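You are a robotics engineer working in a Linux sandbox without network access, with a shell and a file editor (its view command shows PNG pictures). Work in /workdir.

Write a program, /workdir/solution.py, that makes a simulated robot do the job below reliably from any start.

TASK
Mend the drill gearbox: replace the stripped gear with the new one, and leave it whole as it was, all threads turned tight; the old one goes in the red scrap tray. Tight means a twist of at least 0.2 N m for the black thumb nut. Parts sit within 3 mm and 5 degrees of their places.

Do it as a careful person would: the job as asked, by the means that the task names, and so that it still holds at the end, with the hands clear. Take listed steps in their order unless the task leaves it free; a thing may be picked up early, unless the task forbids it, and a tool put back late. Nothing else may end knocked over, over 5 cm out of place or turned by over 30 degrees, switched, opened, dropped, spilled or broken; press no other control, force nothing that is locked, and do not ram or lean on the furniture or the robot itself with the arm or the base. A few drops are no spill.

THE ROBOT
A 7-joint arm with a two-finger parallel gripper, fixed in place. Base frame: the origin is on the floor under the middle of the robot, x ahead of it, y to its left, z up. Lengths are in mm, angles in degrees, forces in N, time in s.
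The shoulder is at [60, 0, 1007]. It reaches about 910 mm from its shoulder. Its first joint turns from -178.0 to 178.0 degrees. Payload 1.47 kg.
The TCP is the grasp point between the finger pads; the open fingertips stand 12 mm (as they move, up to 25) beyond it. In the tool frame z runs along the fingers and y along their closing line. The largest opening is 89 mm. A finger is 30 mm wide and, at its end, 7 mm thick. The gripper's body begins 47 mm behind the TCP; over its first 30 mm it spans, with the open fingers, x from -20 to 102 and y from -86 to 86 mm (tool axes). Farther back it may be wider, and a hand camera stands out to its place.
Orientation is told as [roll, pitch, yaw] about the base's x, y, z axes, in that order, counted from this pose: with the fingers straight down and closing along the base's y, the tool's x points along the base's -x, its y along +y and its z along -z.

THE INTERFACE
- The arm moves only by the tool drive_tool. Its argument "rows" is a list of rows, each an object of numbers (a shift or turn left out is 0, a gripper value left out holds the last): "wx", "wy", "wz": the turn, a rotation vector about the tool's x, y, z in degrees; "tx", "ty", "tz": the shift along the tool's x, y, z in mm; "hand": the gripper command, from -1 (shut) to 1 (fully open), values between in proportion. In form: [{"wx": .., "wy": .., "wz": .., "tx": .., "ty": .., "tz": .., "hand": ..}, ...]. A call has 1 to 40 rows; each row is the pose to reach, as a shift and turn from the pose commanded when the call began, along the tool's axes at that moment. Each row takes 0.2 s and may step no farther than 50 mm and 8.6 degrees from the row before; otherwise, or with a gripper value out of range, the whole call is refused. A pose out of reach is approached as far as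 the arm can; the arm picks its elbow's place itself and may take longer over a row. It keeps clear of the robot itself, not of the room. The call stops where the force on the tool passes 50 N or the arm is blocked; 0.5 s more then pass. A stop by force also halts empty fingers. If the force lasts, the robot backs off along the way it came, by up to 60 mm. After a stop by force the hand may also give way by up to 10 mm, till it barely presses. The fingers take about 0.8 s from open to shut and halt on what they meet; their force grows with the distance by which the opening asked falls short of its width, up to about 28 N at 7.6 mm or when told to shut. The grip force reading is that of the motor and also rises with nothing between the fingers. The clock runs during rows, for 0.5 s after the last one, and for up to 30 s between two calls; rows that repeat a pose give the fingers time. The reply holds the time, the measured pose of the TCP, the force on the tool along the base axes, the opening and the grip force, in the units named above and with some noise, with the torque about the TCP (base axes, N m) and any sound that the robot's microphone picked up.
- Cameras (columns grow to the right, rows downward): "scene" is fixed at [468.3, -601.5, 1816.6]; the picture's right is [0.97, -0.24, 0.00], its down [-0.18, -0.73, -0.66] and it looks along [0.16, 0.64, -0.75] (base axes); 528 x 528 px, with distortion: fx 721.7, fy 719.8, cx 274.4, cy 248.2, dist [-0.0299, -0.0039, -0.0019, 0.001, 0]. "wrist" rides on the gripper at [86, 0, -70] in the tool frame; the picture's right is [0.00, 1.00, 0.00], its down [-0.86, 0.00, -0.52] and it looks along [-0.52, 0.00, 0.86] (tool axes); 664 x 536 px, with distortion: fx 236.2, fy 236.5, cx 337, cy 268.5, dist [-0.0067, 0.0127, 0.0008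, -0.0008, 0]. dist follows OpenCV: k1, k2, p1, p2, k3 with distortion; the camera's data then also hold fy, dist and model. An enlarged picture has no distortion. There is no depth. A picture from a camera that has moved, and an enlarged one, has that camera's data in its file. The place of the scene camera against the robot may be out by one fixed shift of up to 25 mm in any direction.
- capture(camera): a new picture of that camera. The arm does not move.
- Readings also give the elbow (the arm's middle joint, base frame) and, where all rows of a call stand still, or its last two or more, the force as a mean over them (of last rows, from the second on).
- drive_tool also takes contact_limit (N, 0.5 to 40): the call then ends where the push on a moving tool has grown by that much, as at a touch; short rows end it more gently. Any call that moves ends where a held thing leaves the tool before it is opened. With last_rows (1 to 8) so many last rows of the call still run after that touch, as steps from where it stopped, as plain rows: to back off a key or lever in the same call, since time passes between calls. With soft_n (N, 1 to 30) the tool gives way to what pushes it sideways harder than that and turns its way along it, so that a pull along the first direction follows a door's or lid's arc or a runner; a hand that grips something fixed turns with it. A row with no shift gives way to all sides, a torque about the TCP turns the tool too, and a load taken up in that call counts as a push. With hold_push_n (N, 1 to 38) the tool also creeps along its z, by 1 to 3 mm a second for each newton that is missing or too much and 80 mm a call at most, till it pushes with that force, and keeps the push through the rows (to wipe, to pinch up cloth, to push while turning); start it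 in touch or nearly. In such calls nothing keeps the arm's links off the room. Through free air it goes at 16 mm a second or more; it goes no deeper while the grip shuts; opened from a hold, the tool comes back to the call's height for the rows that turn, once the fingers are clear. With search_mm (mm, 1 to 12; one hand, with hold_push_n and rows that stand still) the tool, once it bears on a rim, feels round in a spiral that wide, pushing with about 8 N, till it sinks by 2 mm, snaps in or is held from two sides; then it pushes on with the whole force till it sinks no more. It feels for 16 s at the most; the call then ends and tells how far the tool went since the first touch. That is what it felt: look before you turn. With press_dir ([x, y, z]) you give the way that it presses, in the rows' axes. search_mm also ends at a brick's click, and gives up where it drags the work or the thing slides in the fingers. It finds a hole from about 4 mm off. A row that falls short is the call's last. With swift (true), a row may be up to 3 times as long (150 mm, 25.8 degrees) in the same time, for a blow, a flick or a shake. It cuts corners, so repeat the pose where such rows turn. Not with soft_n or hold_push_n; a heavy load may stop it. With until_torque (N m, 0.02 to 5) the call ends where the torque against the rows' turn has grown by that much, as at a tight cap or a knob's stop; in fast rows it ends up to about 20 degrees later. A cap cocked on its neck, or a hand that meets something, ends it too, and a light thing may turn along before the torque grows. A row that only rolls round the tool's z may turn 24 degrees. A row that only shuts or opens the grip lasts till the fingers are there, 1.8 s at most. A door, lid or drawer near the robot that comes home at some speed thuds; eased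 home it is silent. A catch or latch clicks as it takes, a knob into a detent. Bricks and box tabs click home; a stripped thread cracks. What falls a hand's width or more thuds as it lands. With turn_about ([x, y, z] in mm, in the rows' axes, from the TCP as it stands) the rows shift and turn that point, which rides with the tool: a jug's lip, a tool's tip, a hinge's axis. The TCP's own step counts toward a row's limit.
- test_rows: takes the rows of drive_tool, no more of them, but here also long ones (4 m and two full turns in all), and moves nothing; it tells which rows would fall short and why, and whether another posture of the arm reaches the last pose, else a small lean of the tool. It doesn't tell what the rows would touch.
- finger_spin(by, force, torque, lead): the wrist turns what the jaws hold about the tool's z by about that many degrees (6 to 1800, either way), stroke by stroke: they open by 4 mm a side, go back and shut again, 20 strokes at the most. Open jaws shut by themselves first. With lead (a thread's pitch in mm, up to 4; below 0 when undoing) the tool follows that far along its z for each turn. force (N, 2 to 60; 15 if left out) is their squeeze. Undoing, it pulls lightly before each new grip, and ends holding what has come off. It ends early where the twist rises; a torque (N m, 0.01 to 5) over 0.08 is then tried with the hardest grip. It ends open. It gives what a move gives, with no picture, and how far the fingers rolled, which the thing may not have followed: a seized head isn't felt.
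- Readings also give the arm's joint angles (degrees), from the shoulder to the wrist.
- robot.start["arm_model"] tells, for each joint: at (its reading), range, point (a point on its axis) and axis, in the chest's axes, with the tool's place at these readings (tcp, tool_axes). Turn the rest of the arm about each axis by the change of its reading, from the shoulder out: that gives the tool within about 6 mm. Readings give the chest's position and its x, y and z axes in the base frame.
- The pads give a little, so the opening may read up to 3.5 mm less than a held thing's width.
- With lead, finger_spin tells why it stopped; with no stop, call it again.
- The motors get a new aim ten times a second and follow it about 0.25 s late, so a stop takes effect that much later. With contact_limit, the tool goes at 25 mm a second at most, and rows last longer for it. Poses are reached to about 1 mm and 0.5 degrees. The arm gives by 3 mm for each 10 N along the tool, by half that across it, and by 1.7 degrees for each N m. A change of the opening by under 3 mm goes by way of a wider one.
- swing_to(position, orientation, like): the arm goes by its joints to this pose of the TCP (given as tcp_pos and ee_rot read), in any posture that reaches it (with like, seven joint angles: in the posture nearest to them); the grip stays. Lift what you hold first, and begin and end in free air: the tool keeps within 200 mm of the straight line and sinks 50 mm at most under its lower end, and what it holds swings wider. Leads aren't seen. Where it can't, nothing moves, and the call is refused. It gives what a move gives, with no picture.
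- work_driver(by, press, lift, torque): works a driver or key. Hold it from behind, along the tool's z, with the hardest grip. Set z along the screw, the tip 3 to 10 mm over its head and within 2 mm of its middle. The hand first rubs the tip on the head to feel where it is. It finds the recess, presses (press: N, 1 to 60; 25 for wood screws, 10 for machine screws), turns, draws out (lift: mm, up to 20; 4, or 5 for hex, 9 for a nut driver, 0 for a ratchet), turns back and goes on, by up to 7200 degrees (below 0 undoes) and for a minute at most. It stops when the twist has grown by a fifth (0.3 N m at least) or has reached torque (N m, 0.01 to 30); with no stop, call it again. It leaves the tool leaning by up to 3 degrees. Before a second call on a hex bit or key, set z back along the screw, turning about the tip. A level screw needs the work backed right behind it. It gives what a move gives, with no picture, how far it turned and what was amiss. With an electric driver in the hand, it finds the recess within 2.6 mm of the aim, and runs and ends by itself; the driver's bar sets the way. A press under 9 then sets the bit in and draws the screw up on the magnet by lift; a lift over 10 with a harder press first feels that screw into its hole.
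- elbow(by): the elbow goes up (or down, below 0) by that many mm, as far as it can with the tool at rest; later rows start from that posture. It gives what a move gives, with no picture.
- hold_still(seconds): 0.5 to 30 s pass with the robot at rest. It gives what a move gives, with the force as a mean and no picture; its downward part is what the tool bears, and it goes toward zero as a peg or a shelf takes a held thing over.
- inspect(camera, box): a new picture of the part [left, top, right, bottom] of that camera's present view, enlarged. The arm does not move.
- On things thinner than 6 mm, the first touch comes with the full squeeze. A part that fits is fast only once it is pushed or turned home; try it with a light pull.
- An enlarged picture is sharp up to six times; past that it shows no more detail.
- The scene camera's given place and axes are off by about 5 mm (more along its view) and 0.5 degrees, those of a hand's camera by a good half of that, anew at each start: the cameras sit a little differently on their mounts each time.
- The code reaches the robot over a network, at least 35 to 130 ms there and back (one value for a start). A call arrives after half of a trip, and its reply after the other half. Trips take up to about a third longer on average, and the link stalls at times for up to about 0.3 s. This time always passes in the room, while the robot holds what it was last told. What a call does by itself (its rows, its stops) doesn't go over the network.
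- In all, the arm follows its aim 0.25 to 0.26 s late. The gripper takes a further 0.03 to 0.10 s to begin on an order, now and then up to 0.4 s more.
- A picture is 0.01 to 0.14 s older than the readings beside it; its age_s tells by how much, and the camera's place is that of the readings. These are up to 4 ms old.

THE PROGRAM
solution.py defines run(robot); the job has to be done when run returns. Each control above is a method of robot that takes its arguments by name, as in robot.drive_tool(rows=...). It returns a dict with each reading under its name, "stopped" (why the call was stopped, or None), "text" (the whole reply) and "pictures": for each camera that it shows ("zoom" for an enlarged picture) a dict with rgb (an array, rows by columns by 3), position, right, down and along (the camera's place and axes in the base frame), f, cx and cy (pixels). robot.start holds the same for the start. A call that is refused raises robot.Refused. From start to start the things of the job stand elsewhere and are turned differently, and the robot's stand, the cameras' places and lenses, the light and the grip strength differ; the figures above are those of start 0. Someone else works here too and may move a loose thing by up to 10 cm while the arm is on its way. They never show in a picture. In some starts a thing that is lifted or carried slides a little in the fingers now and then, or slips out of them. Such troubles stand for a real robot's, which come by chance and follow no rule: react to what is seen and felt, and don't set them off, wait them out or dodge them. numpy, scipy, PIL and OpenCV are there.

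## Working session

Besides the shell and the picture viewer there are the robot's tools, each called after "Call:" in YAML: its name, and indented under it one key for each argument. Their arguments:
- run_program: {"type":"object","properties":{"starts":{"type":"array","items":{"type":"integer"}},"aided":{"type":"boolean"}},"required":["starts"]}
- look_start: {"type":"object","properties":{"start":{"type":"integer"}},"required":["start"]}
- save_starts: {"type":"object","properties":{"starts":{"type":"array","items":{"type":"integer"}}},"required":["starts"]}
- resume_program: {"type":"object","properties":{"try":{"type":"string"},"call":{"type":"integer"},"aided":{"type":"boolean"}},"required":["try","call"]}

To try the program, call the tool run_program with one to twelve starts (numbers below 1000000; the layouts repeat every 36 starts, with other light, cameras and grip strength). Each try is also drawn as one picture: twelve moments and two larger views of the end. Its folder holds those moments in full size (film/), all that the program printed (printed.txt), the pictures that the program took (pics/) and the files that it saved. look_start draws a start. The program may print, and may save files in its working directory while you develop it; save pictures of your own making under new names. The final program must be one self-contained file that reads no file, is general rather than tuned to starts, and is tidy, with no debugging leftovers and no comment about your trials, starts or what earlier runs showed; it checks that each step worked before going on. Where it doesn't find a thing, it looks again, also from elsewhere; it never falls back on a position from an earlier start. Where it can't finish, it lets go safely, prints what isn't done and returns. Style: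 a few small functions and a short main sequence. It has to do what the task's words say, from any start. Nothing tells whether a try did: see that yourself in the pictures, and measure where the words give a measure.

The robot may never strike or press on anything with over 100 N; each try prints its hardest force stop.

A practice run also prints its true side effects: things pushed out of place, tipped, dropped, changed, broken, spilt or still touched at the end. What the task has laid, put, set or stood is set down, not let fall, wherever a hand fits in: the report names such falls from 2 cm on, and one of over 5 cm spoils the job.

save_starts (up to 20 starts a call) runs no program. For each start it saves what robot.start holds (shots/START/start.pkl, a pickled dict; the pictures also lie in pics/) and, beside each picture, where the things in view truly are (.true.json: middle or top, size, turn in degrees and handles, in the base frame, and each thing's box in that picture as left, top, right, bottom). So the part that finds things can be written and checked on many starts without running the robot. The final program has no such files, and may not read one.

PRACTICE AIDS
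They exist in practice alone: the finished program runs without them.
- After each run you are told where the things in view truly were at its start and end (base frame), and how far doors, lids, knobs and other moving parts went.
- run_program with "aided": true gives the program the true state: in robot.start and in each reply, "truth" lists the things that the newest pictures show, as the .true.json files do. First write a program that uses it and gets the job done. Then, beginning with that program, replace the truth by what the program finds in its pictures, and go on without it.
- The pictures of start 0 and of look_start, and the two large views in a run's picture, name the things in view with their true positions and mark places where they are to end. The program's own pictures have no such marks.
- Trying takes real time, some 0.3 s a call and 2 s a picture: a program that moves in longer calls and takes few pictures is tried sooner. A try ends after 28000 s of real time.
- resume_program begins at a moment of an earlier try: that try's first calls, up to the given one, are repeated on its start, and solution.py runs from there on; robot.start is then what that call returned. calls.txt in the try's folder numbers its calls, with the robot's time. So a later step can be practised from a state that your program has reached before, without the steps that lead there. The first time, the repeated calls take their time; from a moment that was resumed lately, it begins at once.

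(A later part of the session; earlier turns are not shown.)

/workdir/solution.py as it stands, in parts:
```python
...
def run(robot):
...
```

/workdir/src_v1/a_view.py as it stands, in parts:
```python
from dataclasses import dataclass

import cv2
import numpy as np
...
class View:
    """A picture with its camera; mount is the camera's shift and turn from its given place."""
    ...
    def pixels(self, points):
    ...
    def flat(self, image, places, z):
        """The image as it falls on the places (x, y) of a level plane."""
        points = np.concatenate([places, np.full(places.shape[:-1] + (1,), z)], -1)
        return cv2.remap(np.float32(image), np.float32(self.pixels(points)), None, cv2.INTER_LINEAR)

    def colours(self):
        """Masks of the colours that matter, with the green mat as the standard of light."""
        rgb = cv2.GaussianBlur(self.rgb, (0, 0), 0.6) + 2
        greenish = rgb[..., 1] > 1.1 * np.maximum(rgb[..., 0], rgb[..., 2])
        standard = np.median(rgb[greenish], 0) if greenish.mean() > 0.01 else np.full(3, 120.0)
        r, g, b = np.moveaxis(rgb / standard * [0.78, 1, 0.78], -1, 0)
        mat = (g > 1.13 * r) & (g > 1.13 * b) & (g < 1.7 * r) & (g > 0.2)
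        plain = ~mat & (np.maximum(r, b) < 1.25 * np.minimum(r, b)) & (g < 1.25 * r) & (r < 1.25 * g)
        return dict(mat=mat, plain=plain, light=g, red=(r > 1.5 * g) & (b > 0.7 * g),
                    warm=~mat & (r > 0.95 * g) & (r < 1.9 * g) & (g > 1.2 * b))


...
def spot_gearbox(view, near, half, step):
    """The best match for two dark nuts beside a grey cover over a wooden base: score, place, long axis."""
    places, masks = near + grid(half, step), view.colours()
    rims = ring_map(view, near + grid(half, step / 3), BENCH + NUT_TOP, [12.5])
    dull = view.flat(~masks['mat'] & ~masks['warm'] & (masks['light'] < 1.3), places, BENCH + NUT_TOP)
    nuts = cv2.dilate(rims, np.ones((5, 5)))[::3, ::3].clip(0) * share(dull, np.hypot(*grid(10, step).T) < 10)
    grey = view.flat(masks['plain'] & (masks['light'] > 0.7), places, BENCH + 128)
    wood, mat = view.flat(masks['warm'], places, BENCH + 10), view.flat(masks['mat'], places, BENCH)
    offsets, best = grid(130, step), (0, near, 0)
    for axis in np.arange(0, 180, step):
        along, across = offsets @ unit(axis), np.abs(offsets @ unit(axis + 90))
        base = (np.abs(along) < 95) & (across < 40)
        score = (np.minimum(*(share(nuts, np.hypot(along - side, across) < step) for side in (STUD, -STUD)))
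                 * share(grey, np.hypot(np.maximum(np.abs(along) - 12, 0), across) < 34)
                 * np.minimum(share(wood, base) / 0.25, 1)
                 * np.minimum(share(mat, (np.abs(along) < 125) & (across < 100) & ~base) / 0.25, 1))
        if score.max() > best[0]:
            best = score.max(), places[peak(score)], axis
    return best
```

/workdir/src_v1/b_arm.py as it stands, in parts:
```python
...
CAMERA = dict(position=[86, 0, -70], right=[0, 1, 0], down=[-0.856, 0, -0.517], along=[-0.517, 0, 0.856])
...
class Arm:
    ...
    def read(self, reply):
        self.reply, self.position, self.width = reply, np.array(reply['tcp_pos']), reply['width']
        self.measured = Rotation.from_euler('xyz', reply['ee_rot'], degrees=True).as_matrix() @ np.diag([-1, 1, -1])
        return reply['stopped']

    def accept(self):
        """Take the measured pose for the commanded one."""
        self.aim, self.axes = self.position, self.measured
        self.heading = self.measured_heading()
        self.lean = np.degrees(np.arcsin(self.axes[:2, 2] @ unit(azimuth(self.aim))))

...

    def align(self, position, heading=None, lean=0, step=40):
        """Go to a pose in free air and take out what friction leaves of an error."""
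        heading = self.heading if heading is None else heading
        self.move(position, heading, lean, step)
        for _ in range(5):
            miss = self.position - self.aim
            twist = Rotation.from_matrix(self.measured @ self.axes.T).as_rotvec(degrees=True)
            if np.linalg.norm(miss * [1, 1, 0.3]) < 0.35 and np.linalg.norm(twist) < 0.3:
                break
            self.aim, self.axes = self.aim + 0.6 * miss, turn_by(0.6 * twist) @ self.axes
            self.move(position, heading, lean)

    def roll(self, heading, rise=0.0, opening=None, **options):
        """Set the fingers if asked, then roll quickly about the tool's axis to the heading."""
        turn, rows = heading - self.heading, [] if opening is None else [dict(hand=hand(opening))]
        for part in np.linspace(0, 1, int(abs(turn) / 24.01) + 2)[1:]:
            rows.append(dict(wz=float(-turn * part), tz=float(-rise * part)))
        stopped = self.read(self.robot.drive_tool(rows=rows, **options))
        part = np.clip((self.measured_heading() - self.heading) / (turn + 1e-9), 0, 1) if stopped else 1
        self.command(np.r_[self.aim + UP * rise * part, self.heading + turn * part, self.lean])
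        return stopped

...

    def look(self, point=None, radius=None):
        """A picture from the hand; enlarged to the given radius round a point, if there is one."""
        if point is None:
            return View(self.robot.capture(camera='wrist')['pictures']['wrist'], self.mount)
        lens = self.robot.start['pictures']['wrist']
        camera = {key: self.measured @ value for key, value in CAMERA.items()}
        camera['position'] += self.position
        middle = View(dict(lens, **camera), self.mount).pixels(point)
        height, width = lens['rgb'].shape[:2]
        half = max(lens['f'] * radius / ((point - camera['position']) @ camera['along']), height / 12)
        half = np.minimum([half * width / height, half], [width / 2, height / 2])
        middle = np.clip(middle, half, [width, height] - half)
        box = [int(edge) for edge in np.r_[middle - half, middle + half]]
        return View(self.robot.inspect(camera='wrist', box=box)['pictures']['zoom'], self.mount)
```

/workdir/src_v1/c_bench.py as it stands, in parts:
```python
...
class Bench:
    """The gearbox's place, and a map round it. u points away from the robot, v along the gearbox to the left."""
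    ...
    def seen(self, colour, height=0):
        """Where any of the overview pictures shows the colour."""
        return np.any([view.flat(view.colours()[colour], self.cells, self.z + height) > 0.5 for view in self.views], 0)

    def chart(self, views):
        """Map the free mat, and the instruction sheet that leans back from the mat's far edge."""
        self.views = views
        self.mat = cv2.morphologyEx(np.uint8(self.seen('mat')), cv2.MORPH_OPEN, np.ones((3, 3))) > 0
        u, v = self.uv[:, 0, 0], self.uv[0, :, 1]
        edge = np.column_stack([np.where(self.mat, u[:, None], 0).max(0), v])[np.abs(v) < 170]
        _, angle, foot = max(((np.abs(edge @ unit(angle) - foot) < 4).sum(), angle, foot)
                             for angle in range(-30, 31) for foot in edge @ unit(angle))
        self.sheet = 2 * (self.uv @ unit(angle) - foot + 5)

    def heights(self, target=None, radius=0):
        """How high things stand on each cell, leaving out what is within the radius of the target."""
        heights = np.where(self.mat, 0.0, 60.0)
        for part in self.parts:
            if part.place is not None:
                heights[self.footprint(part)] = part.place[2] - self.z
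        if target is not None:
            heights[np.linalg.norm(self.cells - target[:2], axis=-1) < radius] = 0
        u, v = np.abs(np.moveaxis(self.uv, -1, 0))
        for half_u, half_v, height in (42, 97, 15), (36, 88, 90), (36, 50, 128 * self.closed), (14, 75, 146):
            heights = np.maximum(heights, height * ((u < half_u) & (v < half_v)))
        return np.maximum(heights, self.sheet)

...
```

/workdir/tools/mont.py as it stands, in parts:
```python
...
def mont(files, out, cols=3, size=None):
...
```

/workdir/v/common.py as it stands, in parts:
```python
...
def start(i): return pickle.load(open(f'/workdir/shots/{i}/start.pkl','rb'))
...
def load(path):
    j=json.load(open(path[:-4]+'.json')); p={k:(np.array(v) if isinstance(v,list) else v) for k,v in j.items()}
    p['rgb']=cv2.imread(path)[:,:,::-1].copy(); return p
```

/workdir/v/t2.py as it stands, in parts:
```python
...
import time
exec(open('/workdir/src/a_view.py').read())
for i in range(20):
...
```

```bash
cd /workdir; for s in 1 6; do echo == $s; sed -n '/> scrap/,$p' runs/023_start$s/log.txt | awk '/> insert/{f=1} /> fetch/{f=0} f' | grep -E "> insert|contact_limit|finge|until_torque.*stopped|rings" | sed -e 's/stopped in row//' -e 's/: the force on the tool.*//' | cut -c1-210; done
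```

```text
== 1
> insert (., new gear, 90.28) 
    = rings (., [712.32 147.35 896.95], (4.25, 9), 4) -> ([712.62 148.04 896.95], 0.95)
  #194 drive 13 {'contact_limit': 8} t 344.9 p [715.1, 147.6, 854.8] r [0.1, 0.0, -89.9] F [0.3, -0.1, 1.3] Tz -0.02 w 17.8 q [16, -71] 
> insert (., double gear, 90.28) 
    = rings (., [715.14 113.34 911.35], (3.25, 8), 4) -> ([715.06 112.36 911.35], 0.91)
  #220 drive 13 {'contact_limit': 8} t 373.9 p [715.4, 113.6, 865.8] r [0.1, 0.0, -90.1] F [-4.7, -2.0, 1.2] Tz 0.02 w 14.6 q [16, -74] 
> insert (., bush, 90.28) 
    = rings (., [714.88 146.72 883.05], (4.30, 9.60), 4) -> ([715.28 146.91 883.05], 0.82)
  #244 drive 6 {'contact_limit': 8} t 400.6 p [715.1, 147.3, 871.7] r [0.2, -0.1, -89.6] F [-0.4, 1.1, 2.8] Tz -0.03 w 18.8 q [16, -72] 
> insert (., cover, 90.28) 
    = rings (., [715.3  131.91 928.85], (4, 7), 4) -> ([715.08 133.59 928.85], 0.94)
  #268 drive 11 {'contact_limit': 8} t 426.9 p [716.4, 129.9, 884.5] r [-0.1, 0.1, -89.9] F [-2.3, 0.9, -0.9] Tz -0.03 w 69.9 q [16, -73]  8
  #269 drive 6 {'contact_limit': 8} t 428.2 p [716.1, 130.1, 882.9] r [-0.2, 0.2, -89.9] F [0.1, 0.3, -2.3] Tz 0.02 w 69.9 q [16, -73]  3
  #270 drive 5 {'contact_limit': 8} t 430.1 p [716.0, 130.3, 870.8] r [0.1, 0.1, -89.9] F [-0.6, 1.1, 0.3] Tz -0.01 w 69.9 q [16, -73]  5
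  #271 drive 2 {'contact_limit': 8} t 431.2 p [715.9, 130.1, 869.0] r [0.0, 0.1, -89.9] F [-0.4, 1.1, -2.8] Tz -0.01 w 69.9 q [16, -73]  2
  #272 drive 2 {'contact_limit': 8} t 432.2 p [716.0, 130.2, 865.1] r [0.1, 0.1, -89.9] F [-1.5, 0.1, -0.4] Tz 0.02 w 69.9 q [16, -73] 
> insert (., thumb nut, 126.12, 6) 
    = rings (., [716.56  70.47 906.15], (3.25, 12.50), 4) -> ([716.14  72.51 906.15], 0.69)
  #297 drive 4 {'contact_limit': 8} t 461.3 p [716.2, 69.4, 906.9] r [0.3, 0.0, -53.7] F [-0.1, -0.1, 0.5] Tz 0.0 w 25.2 q [21, -113]  4
  #298 drive 3 {'contact_limit': 8} t 462.6 p [716.0, 69.2, 906.8] r [0.3, 0.0, -53.7] F [0.1, 0.0, 0.9] Tz -0.01 w 25.2 q [21, -113]  3
  #305 drive 4 {'contact_limit': 8} t 469.0 p [716.4, 68.6, 907.1] r [-0.2, 0.1, -53.6] F [-0.3, 0.0, 0.5] Tz 0.0 w 25.2 q [21, -113]  4
  #306 drive 3 {'contact_limit': 8} t 470.4 p [716.7, 68.8, 907.1] r [0.3, -0.2, -54.0] F [-0.8, 0.5, 0.2] Tz -0.01 w 25.2 q [21, -113]  3
  #313 drive 4 {'contact_limit': 8} t 477.0 p [716.3, 70.1, 906.8] r [0.7, -0.1, -54.2] F [-0.5, -0.1, 0.1] Tz 0.0 w 25.2 q [21, -112]  4
  #314 drive 3 {'contact_limit': 8} t 478.3 p [716.7, 70.2, 906.7] r [0.1, 0.0, -54.2] F [-0.2, -0.2, 1.0] Tz -0.02 w 25.2 q [21, -112]  3
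  #321 drive 4 {'contact_limit': 8} t 484.7 p [715.0, 68.6, 906.8] r [-0.2, 0.0, -54.2] F [-0.2, -0.6, 0.7] Tz 0.04 w 25.2 q [21, -112]  4
  #322 drive 3 {'contact_limit': 8} t 486.1 p [715.1, 68.8, 906.8] r [0.1, -0.1, -54.2] F [-0.6, -0.2, 0.7] Tz -0.01 w 25.2 q [21, -112]  3
  #328 drive 4 {'contact_limit': 8} t 491.6 p [717.5, 69.0, 906.6] r [0.1, -0.1, -53.7] F [0.0, -0.2, -0.4] Tz 0.01 w 25.2 q [21, -113]  4
  #329 drive 3 {'contact_limit': 8} t 493.1 p [717.7, 69.0, 906.6] r [0.4, -0.3, -53.7] F [0.0, 0.2, 0.3] Tz -0.02 w 25.2 q [21, -113]  3
  #336 drive 4 {'contact_limit': 8} t 499.4 p [713.9, 70.5, 900.4] r [-0.1, -0.1, -54.1] F [-2.8, 0.5, 4.2] Tz -0.05 w 25.2 q [21, -112] 
  #356 drive 11 {'until_torque': 0.22} t 557.4 p [715.1, 69.4, 893.9] r [0.1, 0.1, -88.1] F [-1.6, -0.9, 0.3] Tz -0.12 w 25.1 q [17, -80]  4: the torque grew by the amount asked; the commanded pose i
  #358 finge 0 {'by': 90, 'torque': 0.3, 'force': 28, 'lead': 1} t 571.3 p [715.3, 69.2, 894.4] r [-0.1, 0.0, 173.5] F [0.6, 0.1, -0.2] Tz 0.02 w 38.1 q [-1, 12] the twist at the wrist rose to the torque asked 
> insert (., thumb nut, 136.36, 6) 
    = rings (., [715.45 192.28 902.84], (3.25, 12.50), 4) -> ([717.38 191.58 902.84], 0.76)
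  #380 drive 4 {'contact_limit': 8} t 596.0 p [713.8, 192.4, 900.1] r [0.1, 0.0, -43.6] F [1.1, -1.5, 4.1] Tz 0.03 w 24.8 q [22, -113] 
  #400 drive 11 {'until_torque': 0.22} t 657.8 p [713.1, 194.4, 894.1] r [0.3, -0.2, -59.8] F [1.4, 1.6, 0.9] Tz -0.17 w 25.3 q [21, -96]  4: the torque grew by the amount asked; the commanded pose i
  #402 finge 0 {'by': 90, 'torque': 0.3, 'force': 28, 'lead': 1} t 673.2 p [714.1, 191.5, 894.6] r [0.0, 0.2, 172.6] F [0.3, -0.6, -0.1] Tz 0.02 w 39.3 q [-1, 24] the twist at the wrist rose to the torque asked
== 6
> insert (., new gear, 90.05) 
    = rings (., [416.02 546.79 899.33], (4.25, 9), 4) -> ([416.42 547.   899.33], 0.95)
  #173 drive 13 {'contact_limit': 8} t 325.2 p [415.2, 546.8, 855.8] r [0.2, 0.2, -89.7] F [-0.3, -1.6, 2.0] Tz -0.01 w 16.9 q [25, -23] 
> insert (., double gear, 90.05) 
    = rings (., [414.08 512.84 908.54], (3.25, 8), 4) -> ([415.06 515.2  908.54], 0.87)
  #192 drive 13 {'contact_limit': 8} t 349.4 p [414.8, 511.9, 865.2] r [-0.1, 0.1, -90.0] F [0.0, 2.2, 1.1] Tz 0.01 w 16.0 q [26, -25] 
> insert (., bush, 90.05) 
    = rings (., [417.03 546.19 884.84], (4.30, 9.60), 4) -> ([417.26 546.84 884.84], 0.74)
  #215 drive 6 {'contact_limit': 8} t 377.3 p [415.2, 546.3, 873.1] r [0.0, -0.1, -89.8] F [-1.2, -4.0, 2.9] Tz -0.03 w 18.3 q [25, -24] 
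> insert (., cover, 90.05) 
    = rings (., [414.69 532.01 932.84], (4, 7), 4) -> ([414.21 534.47 932.84], 0.91)
  #249 drive 11 {'contact_limit': 8} t 420.6 p [417.1, 528.0, 885.0] r [0.1, 0.0, -90.3] F [0.2, 0.1, 0.1] Tz 0.01 w 70.1 q [38, -19]  8
  #250 drive 6 {'contact_limit': 8} t 421.8 p [416.9, 527.6, 885.2] r [0.1, 0.1, -90.3] F [-0.1, -0.2, -1.8] Tz -0.01 w 70.1 q [38, -19]  3
  #251 drive 6 {'contact_limit': 8} t 423.0 p [416.6, 529.0, 885.0] r [0.1, 0.2, -90.3] F [0.4, 1.8, -0.5] Tz -0.02 w 70.1 q [38, -19]  3
  #252 drive 6 {'contact_limit': 8} t 424.2 p [417.6, 527.9, 885.0] r [0.1, 0.1, -90.3] F [0.2, -1.0, -0.2] Tz -0.01 w 70.1 q [38, -19]  3
  #253 drive 6 {'contact_limit': 8} t 425.4 p [417.5, 528.0, 885.0] r [0.1, 0.2, -90.3] F [0.1, 0.8, -0.6] Tz 0.03 w 70.1 q [38, -20]  3
  #260 drive 11 {'contact_limit': 8} t 432.5 p [416.8, 529.2, 884.8] r [-0.2, 0.0, -90.1] F [-1.2, 0.9, 1.9] Tz -0.02 w 70.1 q [37, -20]  8
  #261 drive 6 {'contact_limit': 8} t 433.8 p [416.5, 528.8, 884.8] r [0.0, 0.1, -90.2] F [0.2, 1.2, -1.2] Tz 0.01 w 70.1 q [37, -20]  3
  #262 drive 6 {'contact_limit': 8} t 434.9 p [416.3, 529.1, 885.0] r [0.0, 0.2, -90.2] F [-1.0, -0.3, -0.1] Tz 0.03 w 70.1 q [37, -20]  3
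  #263 drive 6 {'contact_limit': 8} t 436.1 p [416.8, 529.1, 885.0] r [-0.1, 0.3, -90.2] F [-0.3, 1.4, 1.0] Tz -0.04 w 70.1 q [37, -20]  3
  #264 drive 6 {'contact_limit': 8} t 437.3 p [416.0, 528.3, 884.9] r [-0.2, 0.4, -90.2] F [-0.5, -0.9, 0.3] Tz 0.04 w 70.1 q [37, -20]  3
  #271 drive 11 {'contact_limit': 8} t 445.6 p [415.9, 530.3, 884.8] r [0.0, 0.1, -90.1] F [-0.4, 2.8, -1.9] Tz -0.07 w 70.1 q [37, -20]  9
  #272 drive 6 {'contact_limit': 8} t 447.4 p [415.6, 530.4, 866.0] r [0.1, 0.1, -90.0] F [-2.0, 1.2, 3.8] Tz -0.02 w 70.1 q [36, -19] 
> insert (., thumb nut, 172.89, 6) 
    = rings (., [415.34 470.63 902.84], (3.25, 12.50), 4) -> ([414.57 471.67 902.84], 0.73)
  #298 drive 4 {'contact_limit': 8} t 476.7 p [416.4, 468.9, 900.3] r [0.2, -0.3, -7.2] F [0.2, 0.5, 0.0] Tz 0.0 w 25.6 q [52, -101]  4
  #318 drive 11 {'until_torque': 0.22} t 537.6 p [417.0, 467.3, 893.7] r [0.1, -0.2, -41.4] F [0.0, 1.4, -0.5] Tz -0.11 w 25.5 q [34, -74]  4: the torque grew by the amount asked; the commanded pose i
  #320 finge 0 {'by': 90, 'torque': 0.3, 'force': 28, 'lead': 1} t 551.5 p [414.9, 469.4, 894.0] r [0.1, 0.2, -138.6] F [-0.1, -0.2, -0.8] Tz 0.0 w 38.2 q [18, 18] the twist at the wrist rose to the torque aske
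> insert (., thumb nut, 179.02, 6) 
    = rings (., [415.7  592.81 905.94], (3.25, 12.50), 4) -> ([415.83 593.45 905.94], 0.72)
  #346 drive 4 {'contact_limit': 8} t 582.0 p [414.6, 591.4, 899.9] r [-0.1, -0.2, -1.1] F [-3.1, -4.3, 4.6] Tz -0.03 w 26.0 q [35, -109] 
  #366 drive 11 {'until_torque': 0.22} t 640.9 p [416.3, 590.3, 893.1] r [0.2, 0.0, -25.8] F [0.4, 2.1, -0.4] Tz -0.09 w 24.9 q [34, -84]  3: the torque grew by the amount asked; the commanded pose i
  #368 finge 0 {'by': 90, 'torque': 0.3, 'force': 28, 'lead': 1} t 655.4 p [414.7, 591.4, 894.2] r [0.1, 0.3, -128.5] F [-0.1, 0.5, 0.0] Tz -0.01 w 38.4 q [18, 13] the twist at the wrist rose to the torque aske
```

```bash
cd /workdir && sed -n '/> tighten/,$p' runs/023_start0/log.txt | head -28 | cut -c1-190; python3 - <<'EOF'
import pickle
c=pickle.load(open('/workdir/runs/023_start0/calls.pkl','rb'))
for n,k,r in c:
    if n=='finger_spin': print(r['text']); break
seen={}
for n,k,r in c:
    for t in r.get('truth',[]): seen[t['name']]=t
for t in seen.values(): print({a:b for a,b in t.items() if a not in('box','boxes')})
EOF
```

```text
> tighten (., thumb nut) 
  #320 drive 1  t 479.7 p [714.1, 120.1, 900.6] r [0.1, 0.2, -49.8] F [-1.7, -2.5, 0.5] Tz -0.02 w 25.2 q [23, -112] 
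  #321 drive 11 {'until_torque': 0.22} t 482.5 p [714.4, 118.3, 900.0] r [0.0, -0.1, 70.0] F [0.9, -2.8, 0.3] Tz 0.02 w 25.2 q [-19, 114] 
  #322 drive 11  t 485.5 p [714.2, 120.7, 900.9] r [0.1, 0.0, -49.5] F [-0.7, 0.2, 0.3] Tz 0.03 w 35.9 q [23, -112] 
  #323 drive 11 {'until_torque': 0.22} t 489.0 p [714.7, 118.6, 900.1] r [0.0, -0.1, 69.9] F [0.2, -3.3, 1.5] Tz 0.05 w 25.2 q [-19, 114] 
  #324 drive 11  t 492.4 p [713.4, 120.8, 898.6] r [0.1, 0.0, -49.2] F [-0.5, 1.2, 0.8] Tz 0.04 w 35.9 q [23, -112] 
  #325 drive 11 {'until_torque': 0.22} t 495.7 p [714.2, 117.5, 898.1] r [0.0, 0.2, 69.8] F [0.3, -3.1, 0.2] Tz 0.01 w 25.4 q [-19, 114] 
  #326 drive 11  t 498.6 p [714.0, 120.7, 898.6] r [0.2, 0.2, -49.4] F [-0.2, -0.3, 0.2] Tz 0.03 w 35.9 q [23, -112] 
  #327 drive 11 {'until_torque': 0.22} t 501.9 p [714.5, 118.0, 897.7] r [-0.2, -0.1, 69.9] F [3.3, -2.1, 0.9] Tz -0.05 w 25.1 q [-18, 114] 
  #328 drive 11  t 505.4 p [714.1, 120.6, 897.4] r [0.1, 0.2, -49.3] F [0.7, 0.4, -0.2] Tz 0.0 w 36.1 q [23, -112] 
  #329 drive 11 {'until_torque': 0.22} t 508.5 p [714.4, 117.9, 897.3] r [-0.1, 0.0, 70.0] F [-1.9, -3.5, -0.1] Tz 0.04 w 25.2 q [-18, 114] 
  #330 drive 11  t 511.5 p [714.4, 121.3, 897.8] r [0.1, 0.0, -49.5] F [-0.8, 0.6, -0.1] Tz -0.01 w 35.9 q [24, -112] 
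  #331 drive 11 {'until_torque': 0.22} t 514.7 p [714.5, 118.0, 896.5] r [0.0, 0.0, 69.9] F [0.2, -3.3, 0.7] Tz 0.03 w 25.4 q [-18, 114] 
  #332 drive 11  t 517.7 p [713.7, 121.5, 897.2] r [0.1, 0.1, -49.1] F [-0.1, -0.4, 0.8] Tz 0.0 w 36.0 q [24, -112] 
  #333 drive 11 {'until_torque': 0.22} t 520.7 p [714.0, 117.4, 896.6] r [-0.2, 0.1, 70.0] F [-0.1, -3.2, 1.8] Tz -0.02 w 25.2 q [-18, 114] 
  #334 drive 11  t 523.7 p [714.4, 120.0, 895.2] r [0.2, 0.0, -49.2] F [-0.7, 0.2, -0.1] Tz 0.0 w 35.9 q [24, -112] 
  #335 drive 11 {'until_torque': 0.22} t 527.0 p [714.6, 118.4, 894.5] r [-0.1, -0.1, 69.9] F [1.7, -3.3, 0.1] Tz 0.01 w 25.1 q [-18, 114] 
  #336 drive 11  t 530.0 p [714.0, 122.1, 895.3] r [0.1, 0.0, -49.5] F [0.1, 0.0, -0.5] Tz 0.0 w 36.3 q [24, -112] 
  #337 drive 11 {'until_torque': 0.22} t 533.2 p [714.3, 117.6, 894.6] r [-0.1, 0.1, 69.9] F [-0.4, -4.0, 0.2] Tz 0.05 w 25.1 q [-18, 114] 
  #338 drive 11  t 536.1 p [714.6, 119.6, 894.0] r [-0.2, 0.2, -49.3] F [0.0, -0.7, 0.0] Tz -0.02 w 36.1 q [24, -112] 
  #339 drive 11 {'until_torque': 0.22} t 538.0 p [715.4, 120.5, 893.8] r [-0.1, 0.4, -101.9] F [-1.0, 0.1, 0.3] Tz -0.25 w 25.2 q [14, -63] stopped in row 5: the torque grew by the amount as
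  #340 drive 4  t 539.8 p [715.6, 119.9, 893.1] r [-0.5, 0.0, -169.6] F [-0.6, 0.2, 0.1] Tz 0.01 w 36.1 q [3, 0] 
  #341 finge 0 {'by': 90, 'torque': 0.3, 'force': 28, 'lead': 1} t 553.9 p [716.0, 118.9, 893.4] r [-0.2, -0.3, 163.4] F [0.7, 0.2, 0.2] Tz 0.03 w 38.2 q [-2, 26] the twist at the wrist rose
  > release (., thumb nut) 
    #342 drive 1  t 555.2 p [716.0, 118.9, 893.4] r [-0.2, -0.3, 163.4] F [0.1, 0.0, -0.6] Tz -0.03 w 35.9 q [-2, 26] 
> fetch (., thumb nut) 
  > pick (., thumb nut, [589.49 233.64 755.41]) 
    > approach (., thumb nut, [589.49 233.64 755.41]) 
clock: 553.9
tcp_pos: [716.0, 118.9, 893.4]
ee_rot: [-0.2, -0.3, 163.4]
ft_force: [0.7, 0.2, 0.2]
mean force: [0.23, -0.1, -0.05]
wrist_torque: [0.0, 0.01, 0.03]
width: 38.2
grasp_force: 0.0
joint angles: [11.5, 44.4, -2.1, 64.9, 1.9, 71.0, 25.9]
elbow: [298.5, 44.8, 1183.8]
chest position: [0.1, -0.1, 1007.0]
chest axes: [[1.0, 0.0, 0.0], [0.0, 1.0, 0.0], [0.0, 0.0, 1.0]]
fingers rolled: 22.0
strokes: 2
stopped: the twist at the wrist rose to the torque asked for
{'name': 'new gear', 'centre': [715.0, 196.0, 832.0], 'size': [51.0, 51.0, 28.0], 'yaw': -22.0, 'tilt': 0, 'foot_top_z': [818.0, 846.0]}
{'name': 'gearbox cover', 'centre': [715.0, 180.0, 858.0], 'size': [144.0, 70.0, 56.0], 'yaw': -90.0, 'tilt': 0, 'foot_top_z': [830.0, 886.0]}
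{'name': 'black thumb nut', 'centre': [715.0, 119.0, 875.0], 'size': [26.0, 26.0, 15.0], 'yaw': 89.0, 'tilt': 0, 'foot_top_z': [868.0, 883.0]}
{'name': 'scrap', 'top': [615.0, 0.0, 744.0], 'size': [109.0, 94.0], 'yaw': -87.0}
{'name': 'red scrap tray', 'centre': [615.0, 0.0, 752.0], 'size': [115.0, 100.0, 25.0], 'yaw': -87.0, 'tilt': 0, 'foot_top_z': [740.0, 765.0]}
{'name': 'gearbox leaflet', 'centre': [943.0, 119.0, 873.0], 'size': [420.0, 193.0, 265.0], 'yaw': -73.0, 'tilt': 0, 'foot_top_z': [740.0, 1005.0]}
{'name': 'dry cell', 'centre': [640.0, -160.0, 765.0], 'size': [26.0, 26.0, 50.0], 'yaw': -65.0, 'tilt': 0, 'foot_top_z': [740.0, 790.0]}
{'name': 'blue tray', 'centre': [670.0, 630.0, 760.0], 'size': [310.0, 360.0, 40.0], 'yaw': -90.0, 'tilt': 0, 'foot_top_z': [740.0, 780.0]}
{'name': 'lamp handle', 'centre': [780.0, -240.0, 794.0], 'size': [38.0, 38.0, 109.0], 'yaw': -78.0, 'tilt': 0, 'foot_top_z': [740.0, 849.0]}
{'name': 'lamp head', 'centre': [625.0, -250.0, 758.0], 'size': [52.0, 52.0, 36.0], 'yaw': 90.0, 'tilt': 0, 'foot_top_z': [740.0, 776.0]}
{'name': 'reflector', 'centre': [595.0, -340.0, 748.0], 'size': [32.0, 32.0, 16.0], 'yaw': 90.0, 'tilt': 0, 'foot_top_z': [740.0, 756.0]}
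{'name': 'lamp leaflet', 'centre': [1024.0, -360.0, 873.0], 'size': [420.0, 193.0, 265.0], 'yaw': -90.0, 'tilt': 0, 'foot_top_z': [740.0, 1005.0]}
{'name': 'lamp globe', 'centre': [775.0, -475.0, 774.0], 'size': [38.0, 38.0, 68.0], 'yaw': 90.0, 'tilt': 0, 'foot_top_z': [740.0, 808.0]}
{'name': 'double gear', 'centre': [715.0, 162.0, 837.0], 'size': [39.0, 39.0, 38.0], 'yaw': -90.0, 'tilt': 0, 'foot_top_z': [818.0, 856.0]}
{'name': 'nylon bush', 'centre': [715.0, 196.0, 852.0], 'size': [19.0, 19.0, 13.0], 'yaw': -90.0, 'tilt': 0, 'foot_top_z': [846.0, 859.0]}
{'name': 'stripped gear', 'centre': [615.0, -4.0, 758.0], 'size': [51.0, 51.0, 28.0], 'yaw': -166.0, 'tilt': 0, 'foot_top_z': [744.0, 772.0]}
```

```bash
cd /workdir && python3 - <<'EOF'
import pickle, numpy as np
from scipy.spatial.transform import Rotation as R
np.set_printoptions(precision=2, suppress=True, linewidth=200)
for s in (0,1,6):
    c=pickle.load(open(f'/workdir/runs/023_start{s}/calls.pkl','rb'))
    last=None
    print('==',s)
    for i,(n,k,r) in enumerate(c):
        if 'tcp_pos' in r: last=r
        if n=='inspect' and i>150:
            p=r['pictures']['zoom']
            M=R.from_euler('xyz',last['ee_rot'],degrees=True).as_matrix()@np.diag([-1,1,-1])
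            print(i+1, M.T@(np.array(p['position'])-last['tcp_pos']), 'w',last['width'], 'age', p.get('age_s'), 'z', last['tcp_pos'][2])
for s in range(0,20,3):
    st=pickle.load(open(f'/workdir/shots/{s}/start.pkl','rb')); p=st['pictures']['wrist']
    M=R.from_euler('xyz',st['ee_rot'],degrees=True).as_matrix()@np.diag([-1,1,-1])
    print(s, M.T@(np.array(p['position'])-st['tcp_pos']), M.T@p['along'], p['f'], p['rgb'].shape)
EOF
```

```text
== 0
161 [ 87.16   0.71 -69.44] w 29.7 age 0.042 z 945.7
163 [ 87.1    0.33 -69.3 ] w 29.7 age 0.023 z 827.3
175 [ 85.92   0.75 -67.35] w 17.5 age 0.019 z 911.5
194 [ 85.8   0.9 -69.2] w 28.4 age 0.049 z 946.7
196 [ 85.62   1.1  -69.35] w 28.4 age 0.033 z 838.4
205 [ 85.9    1.02 -69.4 ] w 16.2 age 0.028 z 921.4
217 [ 84.96  -0.04 -69.15] w 29.9 age 0.044 z 945.2
219 [ 85.     0.19 -69.45] w 29.9 age 0.027 z 814.4
231 [ 86.22   0.78 -69.15] w 19.0 age 0.05 z 902.5
243 [ 86.4    0.81 -69.5 ] w 88.9 age 0.038 z 944.5
245 [ 86.04   0.4  -67.35] w 88.9 age 0.029 z 827.6
257 [ 85.9    0.83 -69.3 ] w 70.1 age 0.024 z 909.9
267 [ 87.    0.3 -69.3] w 35.7 age 0.047 z 945.1
269 [ 87.08   0.25 -69.55] w 35.7 age 0.02 z 815.8
277 [ 85.38   0.32 -68.3 ] w 25.2 age 0.036 z 918.7
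346 [ 85.54   0.96 -69.3 ] w 35.9 age 0.018 z 946.3
348 [ 86.17   0.03 -68.4 ] w 35.9 age 0.038 z 816.4
360 [ 85.43   0.29 -69.15] w 25.4 age 0.027 z 917.5
== 1
155 [ 86.52  -1.15 -69.1 ] w 29.8 age 0.04 z 943.2
157 [ 85.19  -0.75 -67.03] w 29.8 age 0.049 z 833.6
174 [ 86.4   -1.6  -68.95] w 30.3 age 0.041 z 944.3
176 [ 86.29  -1.16 -68.4 ] w 30.3 age 0.036 z 828.9
188 [ 87.5    0.48 -69.4 ] w 17.8 age 0.024 z 906.5
199 [ 87.34  -0.37 -69.3 ] w 27.3 age 0.031 z 944.0
201 [ 87.51  -0.25 -69.19] w 27.3 age 0.043 z 836.3
213 [ 87.12  -0.01 -69.75] w 14.6 age 0.029 z 921.5
225 [ 86.45   1.08 -68.85] w 29.6 age 0.043 z 945.0
227 [ 86.7    0.86 -68.35] w 29.6 age 0.042 z 817.0
238 [ 87.15   0.58 -69.6 ] w 18.8 age 0.039 z 895.9
249 [ 87.85  -0.22 -69.01] w 88.7 age 0.039 z 944.4
251 [ 87.15   0.15 -69.26] w 88.7 age 0.032 z 825.4
263 [ 87.68   0.17 -68.55] w 69.9 age 0.044 z 908.7
277 [ 86.68  -1.21 -68.95] w 36.1 age 0.04 z 946.4
279 [ 86.68  -0.92 -69.2 ] w 36.1 age 0.035 z 817.4
290 [ 86.7    1.   -68.11] w 25.2 age 0.03 z 918.4
363 [ 87.28   0.49 -69.26] w 35.9 age 0.048 z 944.2
365 [ 87.49   0.76 -69.16] w 35.9 age 0.027 z 815.8
373 [ 86.96   0.79 -69.85] w 24.8 age 0.023 z 914.5
== 6
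156 [ 86.87  -0.55 -69.11] w 29.5 age 0.113 z 945.1
158 [ 86.97  -0.63 -69.11] w 29.5 age 0.108 z 826.8
170 [ 87.02   0.62 -69.55] w 17.4 age 0.086 z 908.9
178 [ 85.45   0.42 -69.25] w 28.0 age 0.091 z 945.3
180 [ 85.07   0.53 -69.31] w 28.0 age 0.096 z 837.0
188 [ 87.2    1.08 -69.3 ] w 16.0 age 0.091 z 918.1
197 [ 85.49   0.55 -69.25] w 32.2 age 0.098 z 945.3
199 [ 85.81   0.76 -69.3 ] w 29.8 age 0.088 z 815.5
208 [ 86.73   0.47 -69.85] w 18.3 age 0.093 z 899.5
220 [ 87.16  -0.09 -69.3 ] w 88.9 age 0.09 z 944.8
222 [ 86.62  -0.07 -68.65] w 88.9 age 0.102 z 825.4
232 [ 87.01  -0.34 -69.2 ] w 88.9 age 0.107 z 944.7
234 [ 86.85  -0.02 -69.15] w 88.9 age 0.095 z 826.6
242 [ 86.94  -0.1  -67.8 ] w 70.8 age 0.112 z 912.4
277 [ 85.33   0.58 -69.55] w 36.2 age 0.109 z 942.3
279 [ 85.2   0.6 -69.1] w 36.2 age 0.092 z 815.1
291 [ 85.74   0.94 -69.45] w 26.1 age 0.083 z 914.2
325 [ 85.78   1.03 -69.25] w 36.4 age 0.081 z 945.2
327 [ 85.33   0.29 -68.65] w 36.4 age 0.107 z 814.9
339 [ 85.35   0.68 -69.25] w 26.0 age 0.104 z 916.9
0 [ 85.4  -0.3 -69. ] [-0.52  0.    0.86] 236.2 (536, 664, 3)
3 [ 86.7   0.9 -69.1] [-0.52  0.    0.86] 236.2 (536, 664, 3)
6 [ 85.78   0.9  -69.65] [-0.52  0.    0.86] 236.2 (536, 664, 3)
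9 [ 85.8   0.7 -69.2] [-0.52  0.    0.86] 236.2 (536, 664, 3)
12 [ 86.9   0.7 -69.3] [-0.52  0.    0.86] 236.2 (536, 664, 3)
15 [ 86.6   0.7 -69.2] [-0.52  0.    0.86] 236.2 (536, 664, 3)
18 [ 87.     0.05 -69.5 ] [-0.52  0.    0.86] 236.2 (536, 664, 3)
```

```bash
cd /workdir && python3 - <<'EOF'
import pickle, numpy as np
from scipy.spatial.transform import Rotation as R
np.set_printoptions(precision=3, suppress=True, linewidth=200)
for s in (0,1,2,6):
    c=pickle.load(open(f'/workdir/runs/023_start{s}/calls.pkl','rb'))
    last=None; A=[];B=[];D=[]
    for i,(n,k,r) in enumerate(c):
        if 'tcp_pos' in r: last=r
        if n in('inspect','capture'):
            p=list(r['pictures'].values())[0]
            M=R.from_euler('xyz',last['ee_rot'],degrees=True).as_matrix()@np.diag([-1,1,-1])
            A.append(np.c_[M,np.eye(3)]);B.append(np.array(p['position'])-last['tcp_pos']-M@[86,0,-70])
            C=np.column_stack([p['right'],p['down'],p['along']])
            C0=np.column_stack([[0,1,0],[-0.856,0,-0.517],[-0.517,0,0.856]])
            D.append(R.from_matrix(C@(M@C0).T).as_rotvec(degrees=True))
    A=np.vstack(A);B=np.concatenate(B);D=np.concatenate(D)
    for Y in (B,D):
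        w=np.ones(len(Y))
        for _ in range(10):
            x=np.linalg.lstsq(np.vstack([A*w[:,None],0.3*np.eye(6)[:3]]),np.r_[Y*w,0,0,0],rcond=None)[0]; res=Y-A@x; w=1/np.sqrt(1+(res/(3*np.median(abs(res))))**2)
        print(s,'tool',x[:3],'base',x[3:],'res',np.median(abs(res.reshape(-1,3)),0))
print(p)
EOF
```

```text
0 tool [ 0.261 -0.073  0.525] base [ 0.894 -0.361 -0.2  ] res [0.076 0.111 0.189]
0 tool [ 0.027  0.002 -0.089] base [ 0.04   0.048 -0.08 ] res [0.03  0.029 0.038]
1 tool [ 0.379 -0.064 -0.392] base [ 0.425  0.977 -1.22 ] res [0.114 0.146 0.221]
1 tool [ 0.    -0.007 -0.111] base [-0.002 -0.025 -0.143] res [0.026 0.029 0.039]
2 tool [0.229 0.014 0.085] base [ 1.076 -0.262 -0.697] res [0.087 0.11  0.117]
2 tool [-0.014 -0.019  0.031] base [ 0.01  -0.081  0.098] res [0.028 0.017 0.02 ]
6 tool [ 0.306  0.05  -0.025] base [ 0.777  0.629 -0.78 ] res [0.156 0.183 0.144]
6 tool [-0.001 -0.012 -0.056] base [ 0.022  0.041 -0.049] res [0.033 0.023 0.031]
{'position': array([330.2, 595. , 986.3]), 'right': array([0.019, 1.   , 0.001]), 'down': array([ 0.857, -0.017,  0.515]), 'along': array([ 0.515, -0.008, -0.857]), 'f': 1425.3, 'cx': 319.4, 'cy': -117.6, 'age_s': 0.104}
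```

```bash
cd /workdir
python3 - <<'EOF'
import re
p='/workdir/src/a_view.py'; s=open(p).read()
s=s.replace("from dataclasses import dataclass\n","from dataclasses import dataclass\nfrom functools import cached_property\n")
s=s.replace("    def colours(self):","    @cached_property\n    def colours(self):").replace("view.colours()","view.colours")
open(p,'w').write(s)

p='/workdir/src/b_arm.py'; s=open(p).read()
a=s.index("    def align("); b=s.index("    def roll(")
s=s[:a]+'''    def feel(self):
        """Push down lightly and feel round till the held part sinks."""
        self.read(self.robot.drive_tool(rows=[dict(tz=0)] * 3, hold_push_n=8, search_mm=3))
        self.accept()

'''+s[b:]
a=s.index("    def look(")
s=s[:a]+'''    def look(self, point=None, radius=None):
        """A picture from the hand at rest; enlarged to the given radius round a point, if there is one."""
        self.read(self.robot.hold_still(seconds=0.5))
        camera = {key: self.measured @ value for key, value in CAMERA.items()}
        camera['position'] += self.position
        if point is None:
            picture = self.robot.capture(camera='wrist')['pictures']['wrist']
        else:
            lens = self.robot.start['pictures']['wrist']
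            size = np.array(lens['rgb'].shape[1::-1])
            half = lens['f'] * radius / ((point - camera['position']) @ camera['along'])
            half = size * np.clip(half / size[1], 1 / 12, 1 / 2)
            middle = np.clip(View(dict(lens, **camera), self.mount).pixels(point), half, size - half)
            box = [int(edge) for edge in np.r_[middle - half, middle + half]]
            picture = self.robot.inspect(camera='wrist', box=box)['pictures']['zoom']
        return View(dict(picture, position=camera['position']), self.mount)
'''
open(p,'w').write(s)

p='/workdir/src/c_bench.py'; s=open(p).read()
s=s.replace("view.colours()[colour]","view.colours[colour]")
s=s.replace('''        """Map the free mat, and the instruction sheet that leans back from the mat's far edge."""
        self.views = views
        self.mat = cv2.morphologyEx(np.uint8(self.seen('mat')), cv2.MORPH_OPEN, np.ones((3, 3))) > 0
''','''        """Map the free mat, what stands on it, and the instruction sheet that leans back from its far edge."""
        self.views = views
        clear = [cv2.morphologyEx(np.uint8(self.seen('mat', height)), cv2.MORPH_OPEN, np.ones((3, 3)))
                 for height in range(0, 110, 10)]
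        outline = max(cv2.findContours(clear[0], cv2.RETR_EXTERNAL, cv2.CHAIN_APPROX_SIMPLE)[0], key=cv2.contourArea)
        inside = cv2.fillConvexPoly(np.zeros_like(clear[0]), cv2.convexHull(outline), 1)
        self.standing = np.where(inside, 10.0 * np.cumprod(1 - np.array(clear), 0).sum(0), 45)
        self.mat = self.standing == 0
''')
s=s.replace("heights = np.where(self.mat, 0.0, 60.0)","heights = self.standing.copy()")
open(p,'w').write(s)
EOF
cat > v/t20.py <<'EOF'
exec(open('/workdir/v/common.py').read())
for f in ('a_view','b_arm','c_bench'): exec(open(f'/workdir/src/{f}.py').read())
import pickle
ims=[]
for s,calls in ((0,(8,11,14)),(1,None),(2,None),(6,None)):
    import glob
    fs=sorted(glob.glob(f'/workdir/runs/023_start{s}/pics/*_wrist.png'))[2:5]
    l=[x for x in open(f'/workdir/runs/023_start{s}/log.txt') if '= calibrate' in x][0]
    import re
    n=[float(x) for x in re.findall(r'-?\d+\.?\d*(?:e-?\d+)?',l)]
    b=Bench(np.array(n[6:8]),n[8]+90,n[9])
    b.chart([View(load(f),np.array(n[:6])) for f in fs])
    h=b.heights()
    im=cv2.applyColorMap(np.uint8(np.clip(h*2,0,255))[::-1,::-1],cv2.COLORMAP_JET)
    cv2.imwrite(f'/workdir/view/h{s}.png',im); ims.append(f'/workdir/view/h{s}.png')
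    cv2.imwrite(f'/workdir/view/o{s}.png',np.uint8(b.views[1].flat(b.views[1].rgb,b.cells,b.z))[::-1,::-1,::-1]); ims.append(f'/workdir/view/o{s}.png')
import subprocess; subprocess.run(['python3','/workdir/tools/mont.py','/workdir/view/m.png','4','400']+ims)
EOF
python3 v/t20.py
```

```text
(no output)
```

View /workdir/view/m.png

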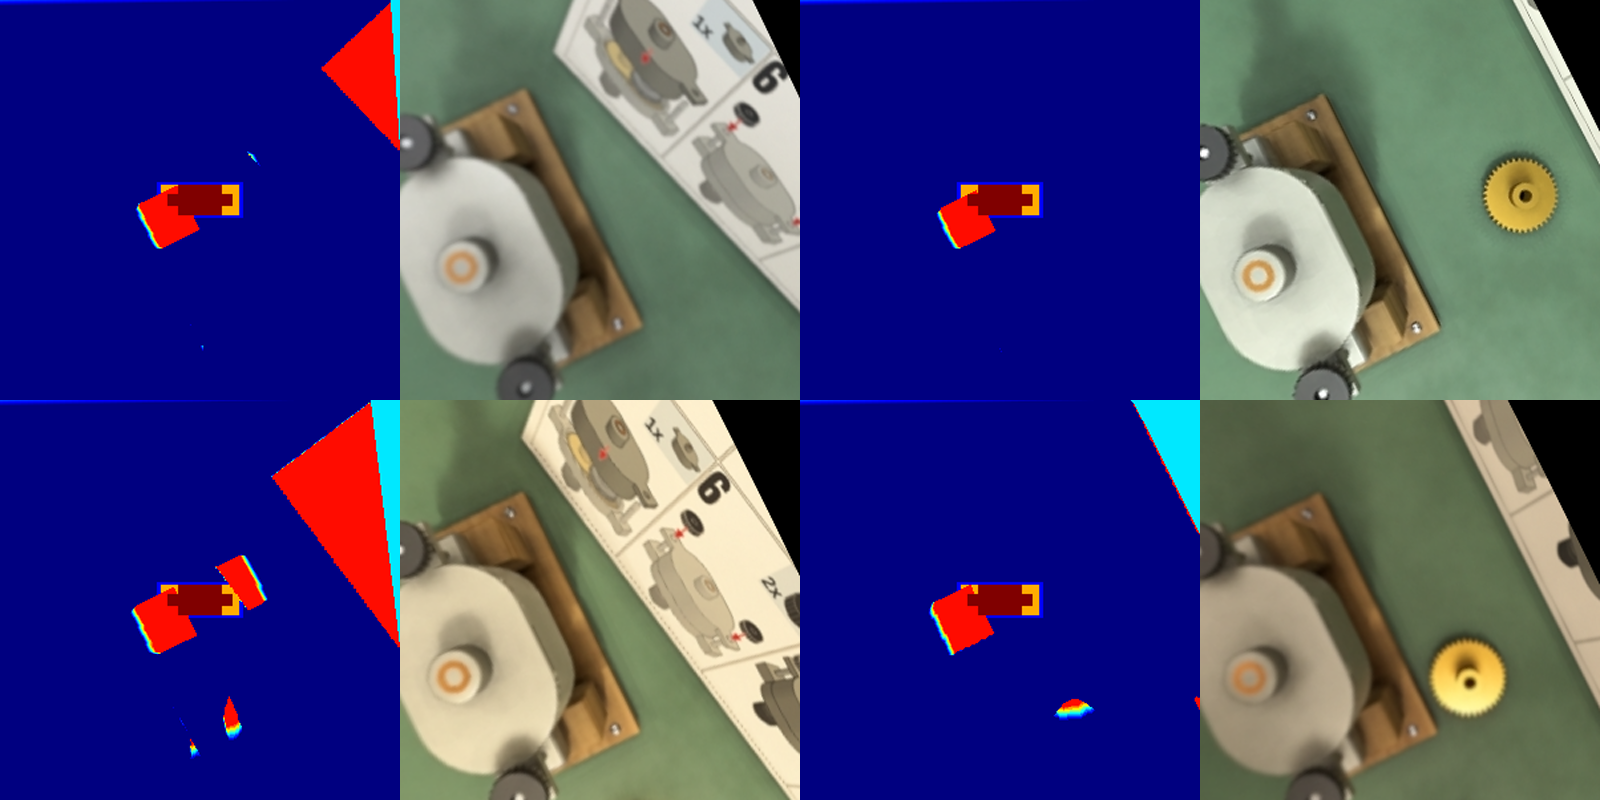

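```bash
cd /workdir && grep "= calibrate" runs/023_start0/log.txt; sed -i "s/e-?\\\\d+)?',l)\]/e-?\\\\d+)?',l.replace('float64',''))]/" v/t20.py && grep -n float64 v/t20.py; python3 v/t20.py
```

```text
  = calibrate (array([ 1.49, -1.48,  2.05, -0.02, -0.04,  0.18]), array([715.66, 180.04]), np.float64(0.18081555670854677), np.float64(740.4058337615733))
10:    n=[float(x) for x in re.findall(r'-?\d+\.?\d*(?:e-?\d+)?',l.replace('float64',''))]
```

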